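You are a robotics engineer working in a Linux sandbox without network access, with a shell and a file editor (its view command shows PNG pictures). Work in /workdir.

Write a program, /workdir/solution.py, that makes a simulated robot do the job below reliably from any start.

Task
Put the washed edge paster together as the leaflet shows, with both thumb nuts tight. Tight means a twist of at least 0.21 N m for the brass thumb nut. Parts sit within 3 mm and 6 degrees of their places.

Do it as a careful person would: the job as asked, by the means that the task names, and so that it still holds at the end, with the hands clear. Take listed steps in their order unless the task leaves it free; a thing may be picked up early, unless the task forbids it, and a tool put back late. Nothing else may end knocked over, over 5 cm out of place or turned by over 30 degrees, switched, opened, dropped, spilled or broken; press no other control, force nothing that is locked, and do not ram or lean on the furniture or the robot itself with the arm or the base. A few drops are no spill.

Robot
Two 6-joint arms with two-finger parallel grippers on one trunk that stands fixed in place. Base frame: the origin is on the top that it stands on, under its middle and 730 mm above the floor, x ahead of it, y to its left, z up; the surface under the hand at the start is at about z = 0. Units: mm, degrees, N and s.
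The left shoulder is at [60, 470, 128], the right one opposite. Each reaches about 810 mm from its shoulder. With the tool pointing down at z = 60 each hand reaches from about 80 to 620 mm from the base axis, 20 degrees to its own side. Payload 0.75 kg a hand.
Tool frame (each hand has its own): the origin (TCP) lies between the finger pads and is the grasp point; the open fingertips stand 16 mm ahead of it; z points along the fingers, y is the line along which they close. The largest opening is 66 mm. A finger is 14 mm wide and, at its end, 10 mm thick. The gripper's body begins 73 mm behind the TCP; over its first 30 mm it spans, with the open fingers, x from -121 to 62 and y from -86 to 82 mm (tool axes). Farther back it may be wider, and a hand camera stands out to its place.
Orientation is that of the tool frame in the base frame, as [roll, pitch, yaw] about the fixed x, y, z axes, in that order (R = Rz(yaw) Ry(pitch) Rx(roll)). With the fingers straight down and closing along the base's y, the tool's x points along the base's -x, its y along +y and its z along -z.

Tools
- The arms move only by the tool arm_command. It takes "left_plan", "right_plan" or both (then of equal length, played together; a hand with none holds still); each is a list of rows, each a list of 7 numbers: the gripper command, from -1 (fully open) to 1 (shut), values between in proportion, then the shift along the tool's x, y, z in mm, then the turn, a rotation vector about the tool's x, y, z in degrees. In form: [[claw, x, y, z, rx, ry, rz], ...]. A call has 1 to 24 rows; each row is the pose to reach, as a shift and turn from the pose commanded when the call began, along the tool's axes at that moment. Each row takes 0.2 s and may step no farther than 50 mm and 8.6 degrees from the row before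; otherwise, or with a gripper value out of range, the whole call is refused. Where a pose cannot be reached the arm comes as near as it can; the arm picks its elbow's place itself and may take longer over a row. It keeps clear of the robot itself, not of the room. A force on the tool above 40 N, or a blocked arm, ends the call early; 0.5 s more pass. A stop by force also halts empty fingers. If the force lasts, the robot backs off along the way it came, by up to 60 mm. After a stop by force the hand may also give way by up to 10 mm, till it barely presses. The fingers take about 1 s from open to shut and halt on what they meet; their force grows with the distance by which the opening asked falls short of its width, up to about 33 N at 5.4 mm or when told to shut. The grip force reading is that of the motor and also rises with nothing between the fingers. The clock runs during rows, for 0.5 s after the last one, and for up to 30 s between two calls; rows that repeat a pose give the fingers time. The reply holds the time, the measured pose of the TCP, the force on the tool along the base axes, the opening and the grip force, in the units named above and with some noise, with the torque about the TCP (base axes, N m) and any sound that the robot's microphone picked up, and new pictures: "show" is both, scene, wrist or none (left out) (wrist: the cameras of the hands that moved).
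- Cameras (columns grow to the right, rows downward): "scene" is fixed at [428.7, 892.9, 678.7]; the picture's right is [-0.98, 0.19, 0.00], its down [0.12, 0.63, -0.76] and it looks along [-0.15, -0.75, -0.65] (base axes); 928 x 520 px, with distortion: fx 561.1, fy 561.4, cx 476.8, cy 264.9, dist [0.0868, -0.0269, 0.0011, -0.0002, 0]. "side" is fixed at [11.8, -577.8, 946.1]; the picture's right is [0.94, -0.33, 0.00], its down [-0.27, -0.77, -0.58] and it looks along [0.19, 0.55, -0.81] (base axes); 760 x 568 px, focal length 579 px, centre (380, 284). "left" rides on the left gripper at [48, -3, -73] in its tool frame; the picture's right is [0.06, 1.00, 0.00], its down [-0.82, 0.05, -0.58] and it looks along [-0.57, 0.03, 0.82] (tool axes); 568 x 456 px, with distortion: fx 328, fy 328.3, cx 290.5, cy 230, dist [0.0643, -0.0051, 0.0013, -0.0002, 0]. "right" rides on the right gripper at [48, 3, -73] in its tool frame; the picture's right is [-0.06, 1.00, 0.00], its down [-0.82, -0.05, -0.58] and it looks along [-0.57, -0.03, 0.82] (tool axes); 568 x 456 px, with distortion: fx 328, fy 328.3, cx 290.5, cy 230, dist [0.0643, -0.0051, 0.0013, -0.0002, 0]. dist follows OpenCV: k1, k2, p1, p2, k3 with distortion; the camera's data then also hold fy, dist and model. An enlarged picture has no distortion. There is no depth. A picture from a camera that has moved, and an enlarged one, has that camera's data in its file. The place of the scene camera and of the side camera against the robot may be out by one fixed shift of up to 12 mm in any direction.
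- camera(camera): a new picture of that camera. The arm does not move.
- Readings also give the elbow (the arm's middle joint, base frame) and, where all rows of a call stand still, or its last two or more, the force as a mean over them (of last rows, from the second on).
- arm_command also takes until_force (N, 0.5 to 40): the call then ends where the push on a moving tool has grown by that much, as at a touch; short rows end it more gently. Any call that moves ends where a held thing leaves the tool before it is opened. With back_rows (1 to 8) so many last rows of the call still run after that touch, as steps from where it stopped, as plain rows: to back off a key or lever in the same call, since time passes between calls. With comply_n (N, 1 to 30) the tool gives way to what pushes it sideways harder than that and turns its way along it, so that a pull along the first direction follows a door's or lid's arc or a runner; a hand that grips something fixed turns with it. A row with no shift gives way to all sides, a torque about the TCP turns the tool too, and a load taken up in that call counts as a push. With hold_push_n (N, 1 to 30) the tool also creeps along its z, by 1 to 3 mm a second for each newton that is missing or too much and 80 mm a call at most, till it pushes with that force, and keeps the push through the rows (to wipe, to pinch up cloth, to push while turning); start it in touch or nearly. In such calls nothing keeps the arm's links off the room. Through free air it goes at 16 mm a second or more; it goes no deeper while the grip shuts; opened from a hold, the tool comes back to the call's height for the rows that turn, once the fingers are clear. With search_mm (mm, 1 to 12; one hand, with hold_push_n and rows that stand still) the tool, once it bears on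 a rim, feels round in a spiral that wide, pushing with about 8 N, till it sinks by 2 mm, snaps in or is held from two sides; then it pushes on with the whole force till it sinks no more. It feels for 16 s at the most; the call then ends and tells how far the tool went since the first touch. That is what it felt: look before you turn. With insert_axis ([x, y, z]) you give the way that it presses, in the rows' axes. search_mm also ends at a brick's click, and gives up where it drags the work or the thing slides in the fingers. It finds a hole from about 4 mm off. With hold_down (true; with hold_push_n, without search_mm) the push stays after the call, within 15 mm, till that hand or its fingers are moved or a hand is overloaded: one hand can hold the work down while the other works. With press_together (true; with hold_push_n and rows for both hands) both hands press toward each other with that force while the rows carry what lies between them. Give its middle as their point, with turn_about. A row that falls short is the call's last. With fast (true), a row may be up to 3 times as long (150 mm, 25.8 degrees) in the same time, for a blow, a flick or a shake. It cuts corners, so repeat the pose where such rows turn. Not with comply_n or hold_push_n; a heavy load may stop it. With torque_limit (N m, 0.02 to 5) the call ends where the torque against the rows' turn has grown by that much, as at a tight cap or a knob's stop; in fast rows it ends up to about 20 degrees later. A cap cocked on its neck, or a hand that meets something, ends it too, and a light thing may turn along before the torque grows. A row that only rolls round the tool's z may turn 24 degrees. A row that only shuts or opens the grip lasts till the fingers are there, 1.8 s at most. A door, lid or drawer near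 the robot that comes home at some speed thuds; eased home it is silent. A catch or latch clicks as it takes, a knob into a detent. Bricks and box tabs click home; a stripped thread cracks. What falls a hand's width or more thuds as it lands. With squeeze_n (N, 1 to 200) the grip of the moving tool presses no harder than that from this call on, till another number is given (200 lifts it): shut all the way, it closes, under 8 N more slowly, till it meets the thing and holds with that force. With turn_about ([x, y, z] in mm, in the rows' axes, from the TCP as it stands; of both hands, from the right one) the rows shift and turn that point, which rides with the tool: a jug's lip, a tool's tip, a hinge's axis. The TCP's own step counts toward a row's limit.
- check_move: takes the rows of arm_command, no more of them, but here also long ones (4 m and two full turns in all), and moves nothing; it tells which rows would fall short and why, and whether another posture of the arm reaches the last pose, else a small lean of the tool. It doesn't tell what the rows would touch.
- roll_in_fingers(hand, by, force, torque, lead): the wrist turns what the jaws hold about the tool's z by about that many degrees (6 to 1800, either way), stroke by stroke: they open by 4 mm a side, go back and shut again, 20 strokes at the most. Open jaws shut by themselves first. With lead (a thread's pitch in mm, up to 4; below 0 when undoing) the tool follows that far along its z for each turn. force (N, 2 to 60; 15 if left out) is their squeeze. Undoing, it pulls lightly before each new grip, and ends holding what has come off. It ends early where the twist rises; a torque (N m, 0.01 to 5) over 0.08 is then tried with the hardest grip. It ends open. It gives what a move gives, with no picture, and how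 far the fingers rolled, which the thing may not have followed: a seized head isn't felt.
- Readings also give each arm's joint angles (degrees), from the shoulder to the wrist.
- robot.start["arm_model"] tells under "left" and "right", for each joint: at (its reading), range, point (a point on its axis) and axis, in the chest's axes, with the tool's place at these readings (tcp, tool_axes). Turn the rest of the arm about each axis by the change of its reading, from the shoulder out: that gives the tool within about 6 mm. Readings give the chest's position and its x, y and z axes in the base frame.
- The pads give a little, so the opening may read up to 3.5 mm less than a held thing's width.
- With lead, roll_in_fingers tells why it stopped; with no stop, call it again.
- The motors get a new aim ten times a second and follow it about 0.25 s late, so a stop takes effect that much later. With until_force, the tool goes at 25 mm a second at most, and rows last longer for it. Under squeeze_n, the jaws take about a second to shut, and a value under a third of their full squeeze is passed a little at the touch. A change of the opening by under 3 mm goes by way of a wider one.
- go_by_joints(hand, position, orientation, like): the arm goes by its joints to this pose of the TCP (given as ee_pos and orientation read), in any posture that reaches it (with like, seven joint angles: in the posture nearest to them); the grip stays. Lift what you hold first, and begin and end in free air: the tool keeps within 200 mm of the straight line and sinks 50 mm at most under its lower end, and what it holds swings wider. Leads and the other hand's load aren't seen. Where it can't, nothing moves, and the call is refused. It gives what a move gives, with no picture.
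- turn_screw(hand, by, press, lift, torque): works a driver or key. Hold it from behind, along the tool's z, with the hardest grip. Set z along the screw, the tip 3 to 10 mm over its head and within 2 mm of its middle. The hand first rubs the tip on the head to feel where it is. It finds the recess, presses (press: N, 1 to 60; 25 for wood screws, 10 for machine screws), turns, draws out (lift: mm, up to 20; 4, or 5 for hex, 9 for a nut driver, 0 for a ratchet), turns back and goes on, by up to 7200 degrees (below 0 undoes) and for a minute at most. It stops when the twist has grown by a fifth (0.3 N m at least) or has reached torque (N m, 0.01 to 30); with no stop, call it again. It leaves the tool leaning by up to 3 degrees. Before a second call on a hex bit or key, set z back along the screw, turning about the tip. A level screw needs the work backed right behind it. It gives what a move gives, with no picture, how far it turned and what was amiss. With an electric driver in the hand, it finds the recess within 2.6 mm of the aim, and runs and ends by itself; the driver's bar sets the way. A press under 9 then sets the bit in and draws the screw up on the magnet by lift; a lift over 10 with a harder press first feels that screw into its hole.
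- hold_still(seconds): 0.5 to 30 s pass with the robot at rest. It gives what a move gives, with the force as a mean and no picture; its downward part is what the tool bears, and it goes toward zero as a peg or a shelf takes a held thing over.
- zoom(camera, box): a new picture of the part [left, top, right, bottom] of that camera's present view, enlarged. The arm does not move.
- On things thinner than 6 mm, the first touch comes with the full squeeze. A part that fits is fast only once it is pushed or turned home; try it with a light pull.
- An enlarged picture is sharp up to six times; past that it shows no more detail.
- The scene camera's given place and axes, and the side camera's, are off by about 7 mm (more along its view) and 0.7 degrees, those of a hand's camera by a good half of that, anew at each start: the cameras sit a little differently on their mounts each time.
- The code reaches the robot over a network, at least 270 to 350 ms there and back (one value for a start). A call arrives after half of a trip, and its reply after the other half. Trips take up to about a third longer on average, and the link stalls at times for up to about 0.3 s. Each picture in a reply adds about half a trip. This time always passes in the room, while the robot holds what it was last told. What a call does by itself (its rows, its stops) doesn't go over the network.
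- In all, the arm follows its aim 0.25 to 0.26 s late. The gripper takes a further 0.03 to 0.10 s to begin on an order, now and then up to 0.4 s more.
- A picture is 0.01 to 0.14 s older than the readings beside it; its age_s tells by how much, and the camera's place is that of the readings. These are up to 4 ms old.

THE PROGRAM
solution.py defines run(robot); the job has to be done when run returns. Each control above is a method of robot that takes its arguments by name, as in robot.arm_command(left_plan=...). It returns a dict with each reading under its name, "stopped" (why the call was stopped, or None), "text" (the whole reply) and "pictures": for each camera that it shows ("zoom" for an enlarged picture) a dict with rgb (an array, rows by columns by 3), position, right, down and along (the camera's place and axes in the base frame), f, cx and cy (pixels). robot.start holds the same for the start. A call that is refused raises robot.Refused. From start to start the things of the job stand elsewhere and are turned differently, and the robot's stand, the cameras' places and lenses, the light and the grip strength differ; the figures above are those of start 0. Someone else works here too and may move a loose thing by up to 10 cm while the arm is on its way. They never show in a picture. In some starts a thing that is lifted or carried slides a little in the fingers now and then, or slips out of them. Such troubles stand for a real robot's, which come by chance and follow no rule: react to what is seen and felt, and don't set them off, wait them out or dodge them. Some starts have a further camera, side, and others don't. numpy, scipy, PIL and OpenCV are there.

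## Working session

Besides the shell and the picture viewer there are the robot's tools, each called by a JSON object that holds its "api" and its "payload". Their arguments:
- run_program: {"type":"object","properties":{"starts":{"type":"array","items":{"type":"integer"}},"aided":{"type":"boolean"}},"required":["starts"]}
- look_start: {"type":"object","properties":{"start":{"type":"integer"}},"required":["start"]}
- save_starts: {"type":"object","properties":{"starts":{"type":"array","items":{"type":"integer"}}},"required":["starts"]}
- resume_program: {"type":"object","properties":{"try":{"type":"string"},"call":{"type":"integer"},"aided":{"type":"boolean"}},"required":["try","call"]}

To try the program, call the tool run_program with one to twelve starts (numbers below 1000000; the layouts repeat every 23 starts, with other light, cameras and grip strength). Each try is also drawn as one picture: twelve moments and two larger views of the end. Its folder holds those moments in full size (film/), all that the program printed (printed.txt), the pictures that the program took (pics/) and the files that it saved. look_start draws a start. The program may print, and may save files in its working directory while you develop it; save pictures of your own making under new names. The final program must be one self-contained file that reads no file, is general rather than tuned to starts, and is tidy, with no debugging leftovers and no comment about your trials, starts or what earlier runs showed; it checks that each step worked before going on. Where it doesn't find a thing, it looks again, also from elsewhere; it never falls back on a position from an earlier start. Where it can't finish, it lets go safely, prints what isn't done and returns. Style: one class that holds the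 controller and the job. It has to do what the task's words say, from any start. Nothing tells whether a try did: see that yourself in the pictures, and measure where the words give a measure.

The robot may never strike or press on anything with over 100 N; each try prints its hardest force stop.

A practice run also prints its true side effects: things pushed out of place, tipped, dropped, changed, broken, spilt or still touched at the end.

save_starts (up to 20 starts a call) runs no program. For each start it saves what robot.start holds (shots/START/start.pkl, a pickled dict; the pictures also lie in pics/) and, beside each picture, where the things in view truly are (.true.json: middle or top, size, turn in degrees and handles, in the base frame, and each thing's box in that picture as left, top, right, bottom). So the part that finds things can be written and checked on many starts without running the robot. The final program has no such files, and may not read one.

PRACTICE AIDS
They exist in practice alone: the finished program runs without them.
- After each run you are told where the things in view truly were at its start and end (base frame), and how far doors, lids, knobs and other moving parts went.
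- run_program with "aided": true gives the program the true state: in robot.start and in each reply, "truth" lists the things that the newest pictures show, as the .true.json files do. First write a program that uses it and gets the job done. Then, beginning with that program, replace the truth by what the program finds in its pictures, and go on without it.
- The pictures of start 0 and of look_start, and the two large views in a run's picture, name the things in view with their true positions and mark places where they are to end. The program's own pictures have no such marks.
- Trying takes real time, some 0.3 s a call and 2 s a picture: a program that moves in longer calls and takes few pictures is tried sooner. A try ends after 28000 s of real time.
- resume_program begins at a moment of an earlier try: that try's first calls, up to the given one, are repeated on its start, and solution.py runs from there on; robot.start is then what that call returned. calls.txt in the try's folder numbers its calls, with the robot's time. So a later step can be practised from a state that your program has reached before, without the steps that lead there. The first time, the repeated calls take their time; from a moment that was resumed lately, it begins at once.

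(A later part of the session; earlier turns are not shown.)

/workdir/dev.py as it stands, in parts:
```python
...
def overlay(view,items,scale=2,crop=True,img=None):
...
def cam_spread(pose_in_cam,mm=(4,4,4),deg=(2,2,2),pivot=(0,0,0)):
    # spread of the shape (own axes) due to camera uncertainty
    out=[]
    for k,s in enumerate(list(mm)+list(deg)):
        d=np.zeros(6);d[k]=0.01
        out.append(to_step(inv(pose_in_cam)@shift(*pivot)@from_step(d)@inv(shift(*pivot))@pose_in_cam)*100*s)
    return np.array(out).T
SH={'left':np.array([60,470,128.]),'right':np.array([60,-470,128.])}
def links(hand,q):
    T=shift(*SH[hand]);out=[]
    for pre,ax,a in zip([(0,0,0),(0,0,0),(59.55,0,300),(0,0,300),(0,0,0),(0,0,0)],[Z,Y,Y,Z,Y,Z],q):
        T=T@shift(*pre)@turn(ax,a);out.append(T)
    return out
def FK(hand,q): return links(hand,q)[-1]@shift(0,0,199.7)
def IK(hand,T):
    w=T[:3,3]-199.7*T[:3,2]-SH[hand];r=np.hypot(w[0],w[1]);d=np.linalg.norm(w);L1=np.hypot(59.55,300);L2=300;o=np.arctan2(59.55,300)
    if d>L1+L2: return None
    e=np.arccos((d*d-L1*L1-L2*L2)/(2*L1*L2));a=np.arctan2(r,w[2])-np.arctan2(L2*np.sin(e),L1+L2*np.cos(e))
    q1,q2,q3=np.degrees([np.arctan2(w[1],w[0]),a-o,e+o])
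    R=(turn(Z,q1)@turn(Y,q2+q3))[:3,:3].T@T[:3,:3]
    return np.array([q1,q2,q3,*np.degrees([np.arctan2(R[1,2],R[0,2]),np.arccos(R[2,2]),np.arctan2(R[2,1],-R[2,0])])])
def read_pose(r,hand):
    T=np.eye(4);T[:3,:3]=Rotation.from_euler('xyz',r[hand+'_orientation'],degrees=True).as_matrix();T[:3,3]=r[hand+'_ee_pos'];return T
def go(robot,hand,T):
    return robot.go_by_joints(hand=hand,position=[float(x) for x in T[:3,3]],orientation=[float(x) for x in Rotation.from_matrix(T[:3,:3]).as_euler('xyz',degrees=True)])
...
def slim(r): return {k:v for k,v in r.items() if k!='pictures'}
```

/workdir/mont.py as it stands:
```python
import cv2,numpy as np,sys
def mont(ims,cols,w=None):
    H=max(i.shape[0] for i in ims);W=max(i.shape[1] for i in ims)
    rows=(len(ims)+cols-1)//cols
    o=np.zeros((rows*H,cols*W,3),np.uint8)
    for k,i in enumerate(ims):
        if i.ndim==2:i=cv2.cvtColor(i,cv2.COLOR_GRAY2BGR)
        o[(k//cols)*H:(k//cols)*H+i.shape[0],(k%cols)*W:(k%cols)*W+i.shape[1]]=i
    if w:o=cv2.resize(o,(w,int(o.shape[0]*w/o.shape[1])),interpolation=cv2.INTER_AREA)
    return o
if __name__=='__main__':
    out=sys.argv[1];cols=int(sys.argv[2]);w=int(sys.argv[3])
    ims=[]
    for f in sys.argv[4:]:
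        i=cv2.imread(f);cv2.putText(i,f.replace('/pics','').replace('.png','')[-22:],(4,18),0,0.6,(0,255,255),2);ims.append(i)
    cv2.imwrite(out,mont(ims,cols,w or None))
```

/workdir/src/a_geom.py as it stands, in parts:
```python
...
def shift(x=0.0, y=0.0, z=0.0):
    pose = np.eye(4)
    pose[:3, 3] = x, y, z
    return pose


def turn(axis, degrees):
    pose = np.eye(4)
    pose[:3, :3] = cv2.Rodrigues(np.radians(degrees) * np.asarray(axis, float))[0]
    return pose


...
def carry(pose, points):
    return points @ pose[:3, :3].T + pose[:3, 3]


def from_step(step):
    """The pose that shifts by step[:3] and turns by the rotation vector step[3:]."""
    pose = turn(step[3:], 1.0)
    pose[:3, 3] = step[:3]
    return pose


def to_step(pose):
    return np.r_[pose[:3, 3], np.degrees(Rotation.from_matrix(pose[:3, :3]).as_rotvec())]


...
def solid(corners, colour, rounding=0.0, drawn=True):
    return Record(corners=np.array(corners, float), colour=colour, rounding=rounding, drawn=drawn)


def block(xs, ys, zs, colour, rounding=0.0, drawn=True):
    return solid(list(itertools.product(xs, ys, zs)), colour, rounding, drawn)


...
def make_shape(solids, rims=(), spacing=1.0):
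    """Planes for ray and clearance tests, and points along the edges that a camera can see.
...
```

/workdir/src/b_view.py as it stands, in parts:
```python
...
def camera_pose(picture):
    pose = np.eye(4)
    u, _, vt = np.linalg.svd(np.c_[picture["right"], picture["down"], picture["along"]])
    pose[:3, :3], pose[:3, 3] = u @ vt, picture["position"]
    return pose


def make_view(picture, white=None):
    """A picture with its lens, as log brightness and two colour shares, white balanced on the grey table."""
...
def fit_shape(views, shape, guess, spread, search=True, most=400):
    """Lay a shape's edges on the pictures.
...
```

View /workdir/start0/pics/000_scene.png

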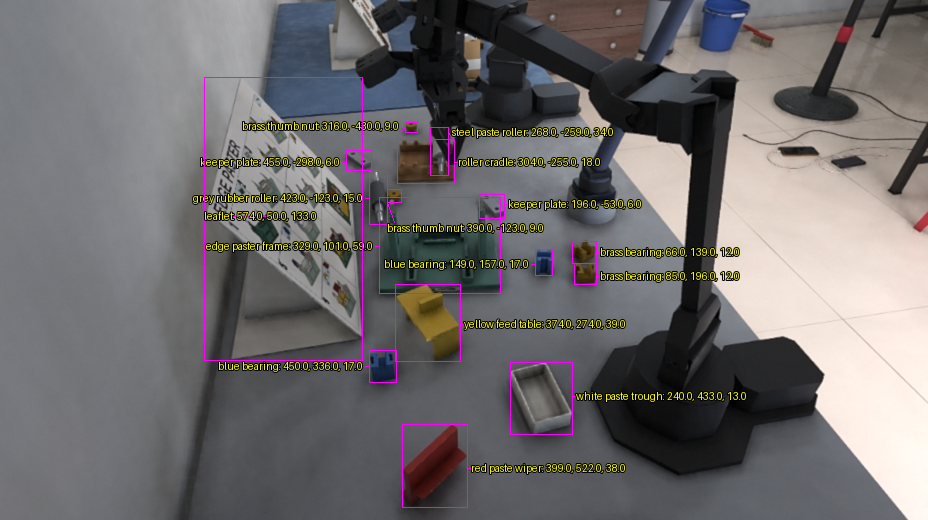

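```bash
cd /workdir && ls v runs runs/004_start8/pics runs/005_start1 | head -150; head -60 lay.txt
```

```text
runs:
003_start8
004_start8
005_start1
006_start1
006_start22
006_start7
007_start1
007_start22
007_start7

runs/004_start8/pics:
000_left.json
000_left.png
000_right.json
000_right.png
000_scene.json
000_scene.png
000_side.json
000_side.png
001_zoom.json
001_zoom.png
002_zoom.json
002_zoom.png
003_zoom.json
003_zoom.png
004_zoom.json
004_zoom.png
005_zoom.json
005_zoom.png
006_zoom.json
006_zoom.png
010_right.json
010_right.png
011_zoom.json
011_zoom.png
012_zoom.json
012_zoom.png
013_zoom.json
013_zoom.png
015_right.json
015_right.png
016_zoom.json
016_zoom.png
018_zoom.json
018_zoom.png
019_zoom.json
019_zoom.png
021_right.json
021_right.png
022_zoom.json
022_zoom.png
023_zoom.json
023_zoom.png
024_zoom.json
024_zoom.png
028_right.json
028_right.png
029_zoom.json
029_zoom.png
030_zoom.json
030_zoom.png
031_zoom.json
031_zoom.png
033_right.json
033_right.png
034_zoom.json
034_zoom.png
035_zoom.json
035_zoom.png
037_zoom.json
037_zoom.png

runs/005_start1:
blue_-3.pkl
blue_-45.pkl
blue_-93.pkl
brass_-10.pkl
brass_-53.pkl
brass_37.pkl
calls.txt
film
film.png
keeper_0.pkl
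keeper_45.pkl
keeper_88.pkl
nut_40.pkl
nut_60.pkl
pics
printed.txt
rubber_50.pkl
rubber_88.pkl
solution.py
steel_50.pkl
steel_6.pkl
steel_96.pkl
table_-25.pkl
table_-71.pkl
table_19.pkl
trough_-100.pkl
trough_-30.pkl
wiper_-109.pkl
wiper_-160.pkl
wiper_-19.pkl
wiper_-60.pkl

v:
a.jpg
a.png
b.jpg
b.png
c.jpg
c.png
cal.pkl
fd.pkl
--- 0 ['scene', 'right', 'left', 'side'] [316.2, 157.0, 269.2] [278.5, -73.5, 268.2] [0.1, -0.2, 128.0] [60.0, 470.0, 0.0] [428.7 892.9 678.7] [  11.8 -577.8  946.1]
   blue bearing [149, 157, 17] [26, 32, 34] 165.0 0 
   blue bearing [450, 336, 17] [26, 32, 34] 89.0 0 
   brass bearing [66, 139, 12] [26, 32, 24] -67.0 0 
   brass bearing [85, 196, 12] [26, 32, 24] 81.0 0 
   brass thumb nut [316, -430, 9] [28, 28, 17] 77.0 0 
   brass thumb nut [390, -123, 9] [28, 28, 17] -177.0 0 
   edge paster frame [329, 101, 59] [210, 160, 119] 171.0 0 
   grey rubber roller [423, -123, 15] [188, 30, 30] 89.0 9 
   keeper plate [196, -53, 6] [22, 72, 12] 14.0 0 
   keeper plate [455, -298, 6] [22, 72, 12] 29.0 0 
   leaflet [574, 50, 133] [420, 193, 265] -90.0 0 
   red paste wiper [399, 522, 38] [80, 35, 75] -144.0 0 
   roller cradle [304, -255, 18] [150, 124, 36] -99.0 0 
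   steel paste roller [268, -259, 34] [208, 52, 52] -99.0 7 
   white paste trough [240, 433, 13] [92, 55, 26] 95.0 0 
   yellow feed table [374, 274, 39] [106, 54, 78] -71.0 0 
--- 1 ['scene', 'right', 'left', 'side'] [307.3, 174.3, 268.9] [279.6, -72.4, 268.5] [-0.1, -0.0, 128.1] [60.0, 470.0, 0.0] [-277.9 1127.4 1314.4] [ -24.9   71.5 1068.9]
   blue bearing [167, 364, 17] [26, 32, 34] -93.0 0 
   blue bearing [404, 167, 17] [26, 32, 34] 2.0 0 
   brass bearing [377, 366, 12] [26, 32, 24] 37.0 0 
   brass bearing [477, 65, 12] [26, 32, 24] -82.0 0 
   brass thumb nut [218, -108, 9] [28, 28, 17] -156.0 0 
   brass thumb nut [305, -253, 9] [28, 28, 17] -25.0 0 
   edge paster frame [258, 18, 59] [210, 160, 119] -174.0 0 
   grey rubber roller [188, -175, 15] [188, 30, 30] 178.0 0 
   keeper plate [200, -279, 6] [22, 72, 12] -2.0 0 
   keeper plate [425, -7, 6] [22, 72, 12] 124.0 0 
   leaflet [624, 6, 133] [420, 193, 265] -90.0 0 
   red paste wiper [196, 202, 38] [80, 35, 75] -109.0 0 
   roller cradle [428, -236, 18] [150, 124, 36] -84.0 0 
   steel paste roller [394, -250, 34] [208, 52, 52] -84.0 7 
   white paste trough [294, 238, 13] [92, 55, 26] 25.0 0 
   yellow feed table [426, 255, 39] [106, 54, 78] 19.0 0 
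--- 2 ['scene', 'right', 'left', 'side'] [319.8, 149.9, 268.7] [259.2, -125.6, 293.4] [0.1, 0.0, 127.8] [60.0, 470.0, 0.0] [ 291.3 -868.1  692. ] [  30.1   21.4 1179. ]
   blue bearing [113, 30, 17] [26, 32, 34] -51.0 0 
   blue bearing [408, 361, 17] [26, 32, 34] -89.0 0 
   brass bearing [216, 210, 12] [26, 32, 24] 4.0 0 
   brass bearing [229, 332, 12] [26, 32, 24] -159.0 0 
   brass thumb nut [274, -221, 9] [28, 28, 17] -38.0 0 
   brass thumb nut [376, -390, 9] [28, 28, 17] 141.0 0 
   edge paster frame [359, 34, 59] [210, 160, 119] 97.0 0 
   grey rubber roller [501, -339, 15] [188, 30, 30] 85.0 0 
   keeper plate [100, -246, 6] [22, 72, 12] -83.0 0 
   keeper plate [284, -131, 6] [22, 72, 12] -120.0 0 
   leaflet [614, -8, 133] [420, 193, 265] -88.0 0 
   red paste wiper [195, 9, 38] [80, 35, 75] -50.0 0 
   roller cradle [395, -270, 18] [150, 124, 36] -90.0 0 
   steel paste roller [266, -375, 21] [208, 52, 52] -91.0 3 
   white paste trough [389, 228, 13] [92, 55, 26] 122.0 0 
   yellow feed table [513, 431, 39] [106, 54, 78] 4.0 0 
--- 3 ['scene', 'right', 'left', 'side'] [300.2, 470.2, 325.5] [240.7, -342.4, 372.0] [-0.0, 0.1, 127.9] [60.0, 470.0, 0.0] [-266.9  515.8  947.6] [-148.6 -418.  1508.2]
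   blue bearing [78, 45, 17] [26, 32, 34] -41.0 0 
   blue bearing [229, 9, 17] [26, 32, 34] -44.0 0 
   brass bearing [242, 84, 12] [26, 32, 24] -27.0 0 
   brass bearing [288, 200, 12] [26, 32, 24] -165.0 0 
   brass thumb nut [204, -341, 9] [28, 28, 17] -1.0 0 
   brass thumb nut [208, -539, 9] [28, 28, 17] -155.0 0 
   edge paster frame [352, -127, 59] [210, 160, 119] -91.0 0 
   grey rubber roller [483, -434, 15] [188, 30, 30] -93.0 0 
```

```bash
cd /workdir && cat > t7.py <<'EOF'
exec(open('/workdir/dims.py').read())
from scipy.optimize import least_squares
cal=pickle.load(open('v/cal.pkl','rb'))
SG={'right':np.array([1,1,1,1,1,-1]),'left':np.array([-1,1,1,-1,1,-1])}
def qread(r,h): return np.array(r[h+'_joint angles'])[[0,1,3,4,5,6]]*SG[h]
def torques(hand,q):
    L=links(hand,q)
    masses=[(1,0.8,(20,0,200)),(2,0.32,(0,0,110)),(3,0.41,(0,0,260)),(4,0.115,(0,0,47)),(5,0.55,(0,0,120))]
    tau=np.zeros(6)
    for j,ax in enumerate([Z,Y,Y,Z,Y,Z]):
        a=L[j][:3,:3]@ax
        for k,m,c in masses:
            if k>=j: tau[j]+=a@np.cross((carry(L[k],np.array(c,float))-L[j][:3,3])/1000,[0,0,-9.81*m])
    return tau
for s,data in cal.items():
    data=[d for d in data if d['support']>0.5]
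    for d in data:
        d['q']=IK(d['hand'],read_pose(d['r'],d['hand']));d['tau']=torques(d['hand'],d['q'])
        d['mount']=inv(read_pose(d['r'],d['hand']))@d['nom']
        d['qc']=IK(d['hand'],d['cmd'])
        d['W']=np.linalg.inv(np.linalg.cholesky(d['cov']+np.diag([.05]*3+[.02]*3)**2))
    for name,opts in (('offsets+mount',''),('+flex','f'),('+flex+sign','fs'),('+flex+base','fb'),('+flex+gain','fg'),('all','fsbg')):
        def unpack(x):
            return x[:3],{h:x[3+i*36:3+(i+1)*36] for i,h in enumerate(('left','right'))}
        def model(x,d):
            fr,P=unpack(x);p=P[d['hand']]
            q=d['q']+p[:6]*2+('f' in opts)*p[12:18]*d['tau']*np.array([0,.5,.5,2,2,2])+('s' in opts)*p[18:24]*np.tanh(d['tau']/0.05)+('g' in opts)*p[30:36]*d['q']*0.01
            B=shift(*SH[d['hand']])@from_step(('b' in opts)*p[24:30]*np.array([3,3,3,.5,.5,.5]))@shift(*-SH[d['hand']])
            cam=B@FK(d['hand'],q)@d['mount']@from_step(p[6:12]*np.array([3,3,3,.5,.5,.5]))
            return inv(cam)@d['T']@from_step(np.array([fr[0]*.5,fr[1]*.5,0,0,0,fr[2]*.4]))
        def res(x):
            return np.r_[x,np.concatenate([to_step(inv(d['pose'])@model(x,d))/np.array([.5,.5,.5,.15,.15,.15]) for d in data])]
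        o=least_squares(res,np.zeros(75),loss='soft_l1',f_scale=2,max_nfev=12)
        E=np.array([to_step(inv(d['pose'])@model(o.x,d)) for d in data])
        print(s,name,len(data),'rms',np.sqrt((E**2).mean(0)),'cost',round(o.cost))
        if opts in('f','fsbg'):
          for h,p in unpack(o.x)[1].items():print('    ',h,'off',p[:6]*2,'mount',p[6:12]*np.array([3,3,3,.5,.5,.5]),'flex',p[12:18]*np.array([0,.5,.5,2,2,2]), *(['\n       sign',p[18:24],'base',p[24:30]*np.array([3,3,3,.5,.5,.5]),'gain',p[30:]] if 's' in opts else []))
EOF
time python3 t7.py
```

```text
1 offsets+mount 42 rms [0.27 0.3  0.45 0.11 0.16 0.09] cost 76
1 +flex 42 rms [0.26 0.28 0.44 0.11 0.13 0.09] cost 67
     left off [ 0.07 -0.39  1.35 -0.79 -1.39 -0.38] mount [-4.95 -1.55  0.98 -0.08 -0.15 -0.03] flex [ 0.    0.01 -0.21  0.06  0.14 -0.  ]
     right off [ 0.82  0.36  0.75 -1.87 -1.39 -1.56] mount [ 0.67  0.23  2.82 -0.22 -0.04 -0.16] flex [ 0.   -0.03 -0.17 -0.49 -0.48  0.  ]
1 +flex+sign 42 rms [0.26 0.29 0.44 0.11 0.13 0.09] cost 67
1 +flex+base 42 rms [0.19 0.19 0.3  0.11 0.12 0.08] cost 47
1 +flex+gain 42 rms [0.24 0.27 0.41 0.11 0.13 0.08] cost 63
1 all 42 rms [0.17 0.16 0.28 0.11 0.12 0.08] cost 45
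     left off [ 0.44 -0.1   0.23 -0.89 -1.41 -0.36] mount [-4.92 -1.74  1.63 -0.08 -0.16 -0.03] flex [ 0.    0.01 -0.07 -0.07  0.25  0.  ] 
       sign [-0.   -0.03  0.06  0.01 -0.02  0.  ] base [-2.07  2.17  0.45 -0.03 -0.15  0.03] gain [ 0.36  0.15  0.24  0.02  0.16 -0.01]
     right off [ 0.6   0.06 -0.42 -2.25 -1.04 -1.67] mount [ 0.5  -0.02  2.94 -0.25 -0.05 -0.18] flex [ 0.   -0.07  0.16 -0.61 -0.72  0.  ] 
       sign [-0.    0.01 -0.1   0.05 -0.03  0.  ] base [-1.56  3.45 -1.05  0.01  0.5   0.04] gain [ 0.28  0.64 -0.1   0.18 -0.27  0.05]
7 offsets+mount 42 rms [0.47 0.27 0.49 0.14 0.16 0.14] cost 105
7 +flex 42 rms [0.47 0.28 0.42 0.15 0.15 0.13] cost 94
     left off [-0.66  1.11 -0.89  3.4   1.17  0.85] mount [ 0.45  4.28 -4.64 -0.12  0.12  0.1 ] flex [-0.   -0.07  0.06 -0.32 -0.02  0.  ]
     right off [ 1.62  0.44 -0.6  -3.1  -0.76  1.26] mount [-1.1  -1.91 -4.47 -0.43 -0.07  0.15] flex [-0.   -0.02  0.    0.09  0.09  0.  ]
7 +flex+sign 42 rms [0.45 0.27 0.42 0.15 0.15 0.14] cost 93
7 +flex+base 42 rms [0.35 0.2  0.33 0.14 0.15 0.12] cost 74
7 +flex+gain 42 rms [0.43 0.26 0.42 0.15 0.15 0.13] cost 89
7 all 42 rms [0.29 0.21 0.33 0.13 0.14 0.1 ] cost 68
     left off [-0.62  0.01  0.24  3.79  1.05  0.92] mount [ 0.16  3.57 -2.98 -0.11  0.13  0.11] flex [-0.    0.02 -0.24 -0.11  0.24  0.  ] 
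       sign [0.   0.   0.06 0.   0.06 0.  ] base [ 1.29 -2.65 -0.45 -0.28  0.33 -0.04] gain [ 0.18  0.05  0.69 -0.05  0.35 -0.04]
     right off [ 1.25  0.15 -0.98 -3.49 -0.69  1.23] mount [-0.86 -1.51 -5.15 -0.46 -0.12  0.05] flex [ 0.   -0.02  0.15  0.09  0.07  0.  ] 
       sign [ 0.    0.04 -0.24 -0.03 -0.06  0.  ] base [-1.56  1.17 -1.6   0.19  0.49  0.08] gain [ 0.17  0.21  0.13 -0.03 -0.02  0.01]
22 offsets+mount 33 rms [0.27 0.21 0.7  0.21 0.16 0.13] cost 89
22 +flex 33 rms [0.24 0.23 0.61 0.22 0.16 0.13] cost 85
     left off [ 0.11  0.43 -0.4   0.12  1.02 -5.13] mount [ 0.84 -2.47 -0.79  0.04 -0.26 -0.57] flex [ 0.   -0.02 -0.02 -0.38  0.02  0.  ]
     right off [ 2.24  1.49 -2.11 -5.47 -1.06  1.71] mount [-2.3  -3.39 -2.61  0.06 -0.29 -0.02] flex [-0.   -0.05  0.21  0.11  0.08  0.  ]
22 +flex+sign 33 rms [0.22 0.21 0.57 0.22 0.15 0.13] cost 83
22 +flex+base 33 rms [0.25 0.2  0.49 0.18 0.14 0.13] cost 72
22 +flex+gain 33 rms [0.21 0.2  0.56 0.22 0.14 0.1 ] cost 77
22 all 33 rms [0.18 0.24 0.47 0.19 0.13 0.1 ] cost 68
     left off [ 0.25 -0.49  0.01  0.1   0.34 -5.12] mount [ 1.01 -2.8  -0.04  0.05 -0.3  -0.56] flex [-0.    0.07 -0.08 -0.29  0.36 -0.  ] 
       sign [-0.   -0.12  0.    0.02  0.03  0.  ] base [-0.19 -1.64  1.24  0.21  0.07  0.02] gain [ 0.09 -0.42  0.29  0.08  0.61  0.01]
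     right off [ 2.12  0.36 -2.45 -5.82 -0.57  1.37] mount [-2.07 -2.83 -2.79  0.11 -0.36 -0.09] flex [-0.    0.1   0.41 -0.41 -1.25 -0.  ] 
       sign [-0.    0.09 -0.54  0.04  0.07  0.  ] base [-2.12  1.01 -0.73  0.02  0.58  0.12] gain [-0.29 -1.31 -0.17 -0.23 -0.46 -0.33]
real	4m37.173s
user	4m55.266s
sys	0m0.228s
```

```bash
cd /workdir && cat runs/004_start8/calls.txt | cut -c1-170 | head -45; python3 mont.py v/a.jpg 3 600 runs/004_start8/pics/00[1-6]_zoom.png
```

```text
1 0.3 s zoom
2 0.8 s zoom
3 1.3 s zoom
4 1.9 s zoom
5 2.4 s zoom
6 2.9 s zoom
7 5.8 s go_by_joints
8 6.2 s camera
9 6.7 s zoom
10 7.3 s zoom
11 7.8 s zoom
12 10.0 s go_by_joints
13 10.6 s camera
14 11.1 s zoom
15 11.7 s zoom
16 12.2 s zoom
17 13.9 s go_by_joints
18 14.2 s camera
19 14.8 s zoom
20 15.3 s zoom
21 15.8 s zoom
22 18.0 s go_by_joints
23 18.4 s camera
24 18.9 s zoom
25 19.5 s zoom
26 20.0 s zoom
27 21.9 s go_by_joints
28 22.2 s camera
29 22.9 s zoom
30 23.4 s zoom
31 24.0 s zoom
```

View /workdir/v/a.jpg

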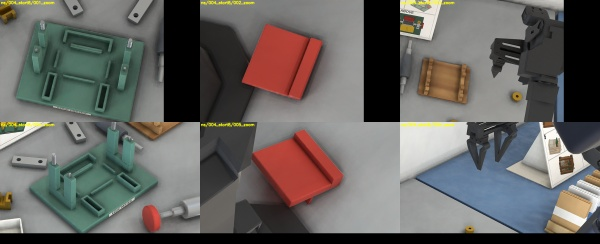

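```bash
cd /workdir && cat > solution.py <<'EOF'
exec(open('/workdir/dev.py').read())
def run(robot):
    log=[]
    M=inv(read_pose(robot.start,'right'))@camera_pose(robot.start['pictures']['right'])
    # right camera looks along +y, horizontally
    C=np.eye(4);C[:3,:3]=np.c_[X,-Z,Y];C[:3,3]=(250,-130,330)
    T=C@inv(M)
    r=go(robot,'left',shift(250,250,300)@DOWN)
    r=go(robot,'right',T);print(r['text'])
    for name,L in [('a',turn(Z,0)@DOWN),('b',turn(Z,90)@DOWN),('c',turn(Z,-90)@DOWN),('d',turn(X,-90)@DOWN)]:
        P=shift(250,130 if name!='d' else 80,265 if name!='d' else 330)@L
        r=go(robot,'left',P)
        for g in (-1,1):
            r=robot.arm_command(left_plan=[[g,0,0,0,0,0,0]],show='none')
            p=robot.zoom(camera='right',box=[100,60,500,400])['pictures']['zoom']
            log.append((name,g,slim(r),p))
    for g in (-1,-0.2,0.4,1):
        r=robot.arm_command(right_plan=[[g,0,0,0,0,0,0]],show='wrist');log.append(('own',g,slim(r),r['pictures']['right']));print(g,r['right_opening'])
    pickle.dump(log,open('log.pkl','wb'))
EOF
```

```text
(no output)
```

{"api": "run_program", "payload": {"starts": [1]}}

```text
start 1: the program crashed; ended at 2 s after 2 calls; force stops 0; side effects: none; picture: runs/008_start1/film.png
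truly, at the start (base frame, mm): edge paster frame middle [258.0, 18.0, 59.0], turned -174.0 degrees; white paste trough middle [294.0, 238.0, 13.0], turned 25.0 degrees; brass bearing middle [377.0, 366.0, 12.0], turned 37.0 degrees; blue bearing middle [167.0, 364.0, 17.0], turned -93.0 degrees; keeper plate middle [425.0, -7.0, 6.0], turned 124.0 degrees; brass bearing middle [477.0, 65.0, 12.0], turned -82.0 degrees; blue bearing middle [404.0, 167.0, 17.0], turned 2.0 degrees; keeper plate middle [200.0, -279.0, 6.0], turned -2.0 degrees; steel paste roller middle [394.0, -250.0, 34.0], turned -84.0 degrees; grey rubber roller middle [188.0, -175.0, 15.0], turned 178.0 degrees; red paste wiper middle [196.0, 202.0, 38.0], turned -109.0 degrees; yellow feed table middle [426.0, 255.0, 39.0], turned 19.0 degrees; brass thumb nut middle [305.0, -253.0, 9.0], turned -25.0 degrees; brass thumb nut middle [218.0, -108.0, 9.0], turned -156.0 degrees; roller cradle middle [428.0, -236.0, 18.0], turned -84.0 degrees; leaflet middle [624.0, 6.0, 133.0], turned -90.0 degrees
truly, at the end (base frame, mm): edge paster frame middle [258.0, 18.0, 59.0], turned -174.0 degrees; white paste trough middle [294.0, 238.0, 13.0], turned 25.0 degrees; brass bearing middle [377.0, 366.0, 12.0], turned 37.0 degrees; blue bearing middle [167.0, 364.0, 17.0], turned -93.0 degrees; keeper plate middle [425.0, -7.0, 6.0], turned 124.0 degrees; brass bearing middle [477.0, 65.0, 12.0], turned -82.0 degrees; blue bearing middle [404.0, 167.0, 17.0], turned 2.0 degrees; keeper plate middle [200.0, -279.0, 6.0], turned -2.0 degrees; steel paste roller middle [394.0, -250.0, 34.0], turned -84.0 degrees; grey rubber roller middle [188.0, -175.0, 15.0], turned 178.0 degrees; red paste wiper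 middle [196.0, 202.0, 38.0], turned -109.0 degrees; yellow feed table middle [426.0, 255.0, 39.0], turned 19.0 degrees; brass thumb nut middle [305.0, -253.0, 9.0], turned -25.0 degrees; brass thumb nut middle [218.0, -108.0, 9.0], turned -156.0 degrees; roller cradle middle [428.0, -236.0, 18.0], turned -84.0 degrees; leaflet middle [624.0, 6.0, 133.0], turned -90.0 degrees
Traceback (most recent call last):
  File "solution.py", line 9, in run
    r=go(robot,'right',T);print(r['text'])
  File "<string>", line 47, in go
Refused: it found no way there; nothing moved
```

```bash
cd /workdir && cat >> dev.py <<'EOF'
def jmove(robot,hand,q0,q1,g,**kw):
    n=2
    while True:
        P=[FK(hand,q0+(q1-q0)*k/n) for k in range(n+1)]
        st=np.array([to_step(inv(a)@b) for a,b in zip(P,P[1:])])
        if np.linalg.norm(st[:,:3],axis=1).max()<45 and np.linalg.norm(st[:,3:],axis=1).max()<8: break
        n+=1
    for i in range(0,n,16):
        r=robot.arm_command(**{hand+'_plan':[[g]+[float(x) for x in to_step(inv(P[i])@p)] for p in P[i+1:i+17]]},**kw)
    return r
EOF
cat > solution.py <<'EOF'
exec(open('/workdir/dev.py').read())
def run(robot):
    log=[]
    M=inv(read_pose(robot.start,'right'))@camera_pose(robot.start['pictures']['right'])
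    # right camera looks along +y, horizontally
    C=np.eye(4);C[:3,:3]=np.c_[X,-Z,Y];C[:3,3]=(250,-130,330)
    T=C@inv(M);print(T,IK('right',T))
    A=shift(250,250,300)@DOWN;r=go(robot,'left',A);ql=IK('left',A)
    A=shift(250,-200,300)@DOWN;r=go(robot,'right',A)
    C=np.eye(4);C[:3,:3]=np.c_[-X,Z,Y];C[:3,3]=(250,-130,230)
    T=C@inv(M);print(T,IK('right',T))
    r=jmove(robot,'right',IK('right',A),IK('right',T),-1);print(r['text'])
    for name,L in [('a',turn(Z,0)@DOWN),('b',turn(Z,90)@DOWN),('c',turn(Z,-90)@DOWN),('d',turn(X,-80)@DOWN)]:
        P=shift(250,130 if name!='d' else 60,170 if name!='d' else 230)@L
        q=IK('left',P);print(q);r=jmove(robot,'left',ql,q,-1);ql=q
        for g in (-1,1):
            r=robot.arm_command(left_plan=[[g,0,0,0,0,0,0]],show='none')
            p=robot.zoom(camera='right',box=[100,60,500,400])['pictures']['zoom']
            log.append((name,g,slim(r),p))
    for g in (-1,-0.2,0.4,1):
        r=robot.arm_command(right_plan=[[g,0,0,0,0,0,0]],show='wrist');log.append(('own',g,slim(r),r['pictures']['right']));print(g,r['right_opening'])
    pickle.dump(log,open('log.pkl','wb'))
EOF
python3 -c "
exec(open('/workdir/dev.py').read())
s=pickle.load(open('shots/1/start.pkl','rb'))
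M=inv(read_pose(s,'right'))@camera_pose(s['pictures']['right']);print(M)
for R in (np.c_[X,-Z,Y],np.c_[-X,Z,Y]):
  C=np.eye(4);C[:3,:3]=R;C[:3,3]=(250,-130,230);T=C@inv(M);print(T,IK('right',T))
"
```

```text
[[ -0.06  -0.82  -0.57  48.1 ]
 [  1.    -0.05  -0.03   2.83]
 [ -0.    -0.57   0.82 -73.91]
 [  0.     0.     0.     1.  ]]
[[ -0.06   1.    -0.   250.09]
 [ -0.57  -0.03   0.82 -41.82]
 [  0.82   0.05   0.57 233.01]
 [  0.     0.     0.     1.  ]] [ 54.31  23.9  126.11 151.02  99.51  13.69]
[[  0.06  -1.     0.   249.91]
 [ -0.57  -0.03   0.82 -41.82]
 [ -0.82  -0.05  -0.57 226.99]
 [  0.     0.     0.     1.  ]] [ 54.35  -3.82 111.2   53.77  36.23 -73.64]
```

{"api": "run_program", "payload": {"starts": [1]}}

```text
start 1: the program ran to its end; ended at 46 s after 29 calls; force stops 0; side effects: none; picture: runs/009_start1/film.png
truly, at the start (base frame, mm): edge paster frame middle [258.0, 18.0, 59.0], turned -174.0 degrees; white paste trough middle [294.0, 238.0, 13.0], turned 25.0 degrees; brass bearing middle [377.0, 366.0, 12.0], turned 37.0 degrees; blue bearing middle [167.0, 364.0, 17.0], turned -93.0 degrees; keeper plate middle [425.0, -7.0, 6.0], turned 124.0 degrees; brass bearing middle [477.0, 65.0, 12.0], turned -82.0 degrees; blue bearing middle [404.0, 167.0, 17.0], turned 2.0 degrees; keeper plate middle [200.0, -279.0, 6.0], turned -2.0 degrees; steel paste roller middle [394.0, -250.0, 34.0], turned -84.0 degrees; grey rubber roller middle [188.0, -175.0, 15.0], turned 178.0 degrees; red paste wiper middle [196.0, 202.0, 38.0], turned -109.0 degrees; yellow feed table middle [426.0, 255.0, 39.0], turned 19.0 degrees; brass thumb nut middle [305.0, -253.0, 9.0], turned -25.0 degrees; brass thumb nut middle [218.0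, -108.0, 9.0], turned -156.0 degrees; roller cradle middle [428.0, -236.0, 18.0], turned -84.0 degrees; leaflet middle [624.0, 6.0, 133.0], turned -90.0 degrees
truly, at the end (base frame, mm): edge paster frame middle [258.0, 18.0, 59.0], turned -174.0 degrees; white paste trough middle [294.0, 238.0, 13.0], turned 25.0 degrees; brass bearing middle [377.0, 366.0, 12.0], turned 37.0 degrees; blue bearing middle [167.0, 364.0, 17.0], turned -93.0 degrees; keeper plate middle [425.0, -7.0, 6.0], turned 124.0 degrees; brass bearing middle [477.0, 65.0, 12.0], turned -82.0 degrees; blue bearing middle [404.0, 167.0, 17.0], turned 2.0 degrees; keeper plate middle [200.0, -279.0, 6.0], turned -2.0 degrees; steel paste roller middle [394.0, -250.0, 34.0], turned -84.0 degrees; grey rubber roller middle [188.0, -175.0, 15.0], turned 178.0 degrees; red paste wiper middle [196.0, 202.0, 38.0], turned -109.0 degrees; yellow feed table middle [426.0, 255.0, 39.0], turned 19.0 degrees; brass thumb nut middle [305.0, -253.0, 9.0], turned -25.0 degrees; brass thumb nut middle [218.0, -108.0, 9.0], turned -156.0 degrees; roller cradle middle [428.0, -236.0, 18.0], turned -84.0 degrees; leaflet middle [624.0, 6.0, 133.0], turned -90.0 degrees
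[[ -0.06   1.    -0.   250.09]
 [ -0.57  -0.03   0.82 -41.82]
 [  0.82   0.05   0.57 333.01]
 [  0.     0.     0.     1.  ]] [ 54.31   8.04 123.37 151.23  83.19  22.64]
[[  0.06  -1.     0.   249.91]
 [ -0.57  -0.03   0.82 -41.82]
 [ -0.82  -0.05  -0.57 226.99]
 [  0.     0.     0.     1.  ]] [ 54.35  -3.82 111.2   53.77  36.23 -73.64]
t: 8.7
left_ee_pos: [251.7, 247.7, 294.1]
left_orientation: [179.4, -0.7, 179.9]
left_wrist_force: [3.5, -3.9, 1.1]
left_wrist_torque: [-0.06, -0.14, 0.03]
left_opening: 65.9
left_grasp_force: 0.1
left_joint angles: [49.1, -10.7, 0.0, 89.2, 0.1, 102.4, 49.0]
left_elbow: [61.3, 468.6, 431.5]
right_ee_pos: [249.0, -41.3, 219.5]
right_orientation: [-176.0, 53.6, -84.4]
right_wrist_force: [2.4, 4.4, 2.2]
right_wrist_torque: [-0.12, 0.04, 0.16]
right_opening: 65.9
right_grasp_force: 0.1
right_joint angles: [54.5, -3.0, 0.0, 111.1, 52.6, 36.7, -72.8]
right_elbow: [86.3, -433.3, 432.8]
right joints allow a turn about the tool's z of: [250.0, -100.0]
chest position: [-0.1, -0.0, 128.1]
chest axes: [[1.0, 0.0, 0.0], [0.0, 1.0, 0.0], [0.0, 0.0, 1.0]]
[-60.8    6.59  92.9    0.    80.51 -60.8 ]
[ -60.8     6.59   92.9     0.     80.51 -150.8 ]
[-60.8    6.59  92.9    0.    80.51  29.2 ]
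[ -48.31   -4.38  128.21 -112.04   44.96   38.56]
-1 65.9
-0.2 40.0
0.4 19.9
1 0.0
```

```bash
cd /workdir && cat > t8.py <<'EOF'
exec(open('/workdir/dev.py').read())
log=pickle.load(open('runs/009_start1/log.pkl','rb'))
def br(p): return (255*(p['rgb'][:,:,::-1]/255.)**0.55).astype(np.uint8)
ims=[br(l[3]) for l in log]
print([i.shape for i in ims])
cv2.imwrite('v/a.jpg',np.vstack([np.hstack([ims[0],ims[2]]),np.hstack([ims[3],ims[6]])]))
cv2.imwrite('v/b.jpg',np.vstack([np.hstack([ims[8],ims[9]]),np.hstack([ims[10],ims[11]])]))
EOF
python3 t8.py
```

```text
[(453, 568, 3), (453, 568, 3), (453, 568, 3), (453, 568, 3), (453, 568, 3), (453, 568, 3), (453, 568, 3), (453, 568, 3), (456, 568, 3), (456, 568, 3), (456, 568, 3), (456, 568, 3)]
```

View /workdir/v/a.jpg

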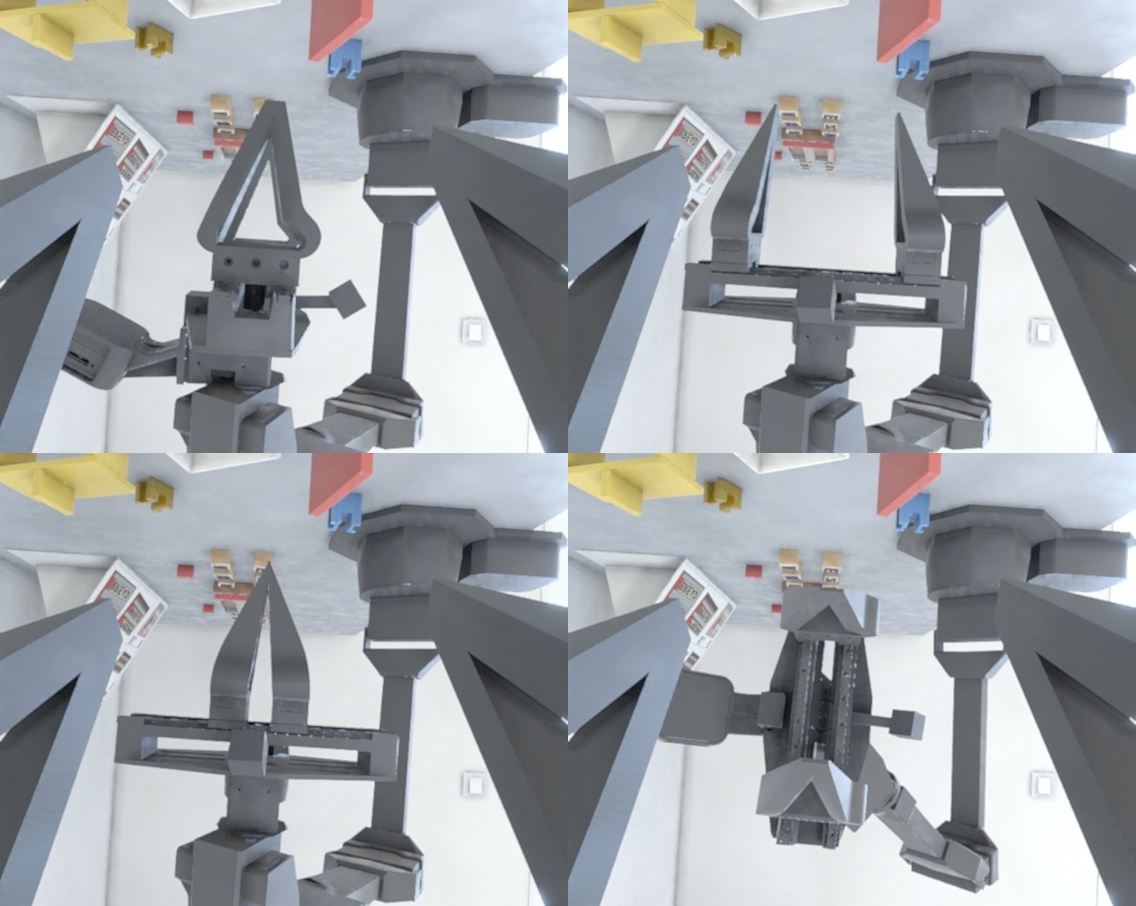

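View /workdir/v/b.jpg

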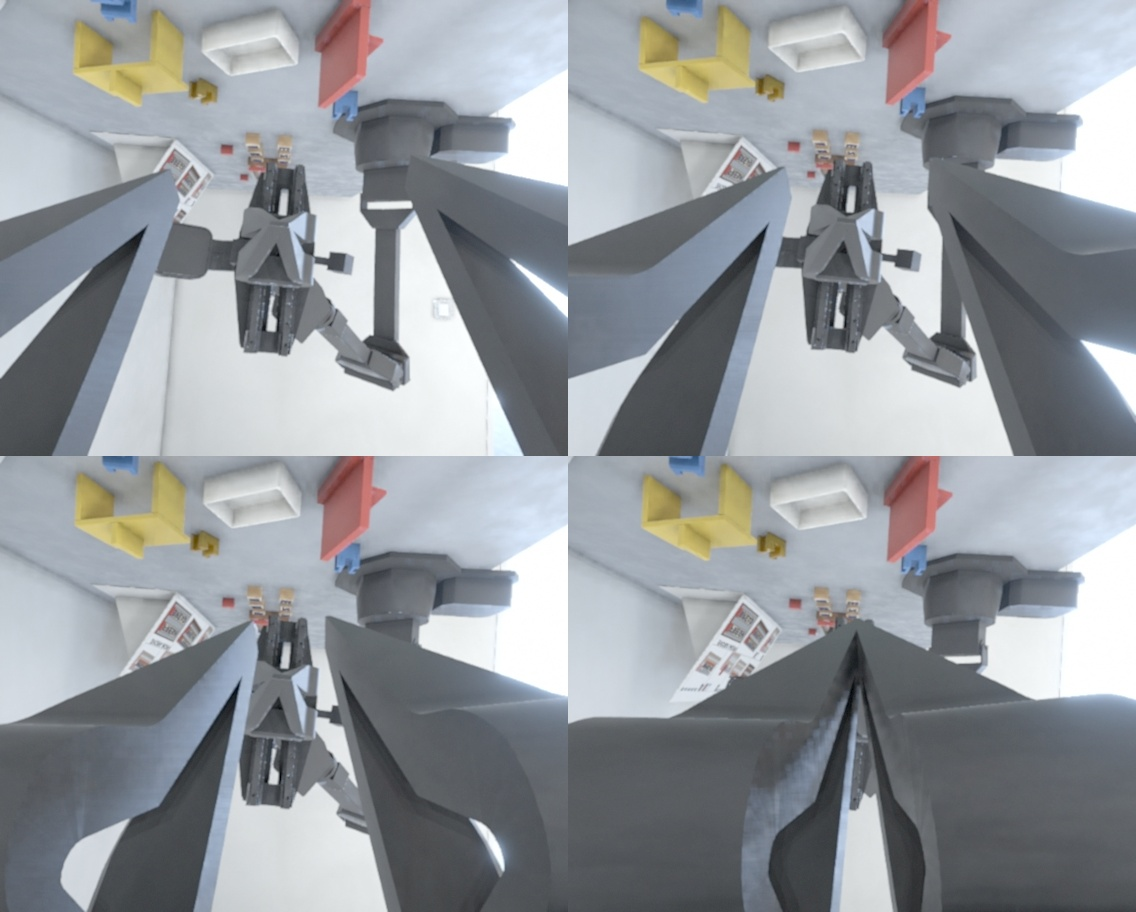

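```bash
cd /workdir && cat > t8.py <<'EOF'
exec(open('/workdir/dev.py').read())
def grip(op):
    h=op/2;S=[]
    for s in(-1,1):
        S.append(solid([(a*w,s*(h+y),z) for z,w,y0,y1 in((16,4.5,0,1.8),(-44,28,5.3,27),(-59,28,6.5,27)) for a in(-1,1) for y in(y0,y1)],'dark'))
        S.append(block((-22,22),(s*(h+6),s*(h+26)),(-74,-59),'dark'))
    S.append(solid([(a*w,b*y,z) for w,y in((21,80),(31,15)) for a in(-1,1) for b in(-1,1) for z in(-73,-108)],'dark'))
    S.append(solid([(x,y,z) for x,z in((-121,-103),(-100,-90),(-62,-108),(-72,-135),(-118,-125)) for y in(-22,22)],'dark'))
    S.append(block((-70,25),(-17,17),(-125,-103),'dark'))
    S.append(solid([(x,y,z) for x,z in((52,-68),(42,-77),(53,-91),(64,-81)) for y in(-10,10)],'dark'))
    return make_shape(S)
log=pickle.load(open('runs/009_start1/log.pkl','rb'))
CAL={'left':(np.array([0.07,-0.39,1.35,-0.79,-1.39,-0.38]),np.array([-4.95,-1.55,0.98,-0.08,-0.15,-0.03])),'right':(np.array([0.82,0.36,0.75,-1.87,-1.39,-1.56]),np.array([0.67,0.23,2.82,-0.22,-0.04,-0.16]))}
ims=[]
for k in (0,2,3,6,8,10):
    name,g,r,p=log[k];p=dict(p);v=make_view(p);v.rgb=(255*(p['rgb']/255.)**0.55).astype(np.uint8)
    tool={h:FK(h,IK(h,read_pose(r,h))+CAL[h][0]) for h in CAL}
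    cam=tool['right']@inv(read_pose(r,'right'))@v.pose@from_step(CAL['right'][1])
    h='right' if name=='own' else 'left'
    sh=grip(r[h+'_opening']);P=inv(cam)@tool[h]
    if name!='own':
        f=fit_shape([(v,np.eye(4),[])],sh,P,cam_spread(P,(3,3,2),(.5,.5,.5)));P=f.pose
    ims.append(overlay(v,[(sh,P,[])],1,False)[:453])
cv2.imwrite('v/a.jpg',np.vstack([np.hstack(ims[:3]),np.hstack(ims[3:])]),[1,92])
EOF
python3 t8.py
```

```text
(no output)
```

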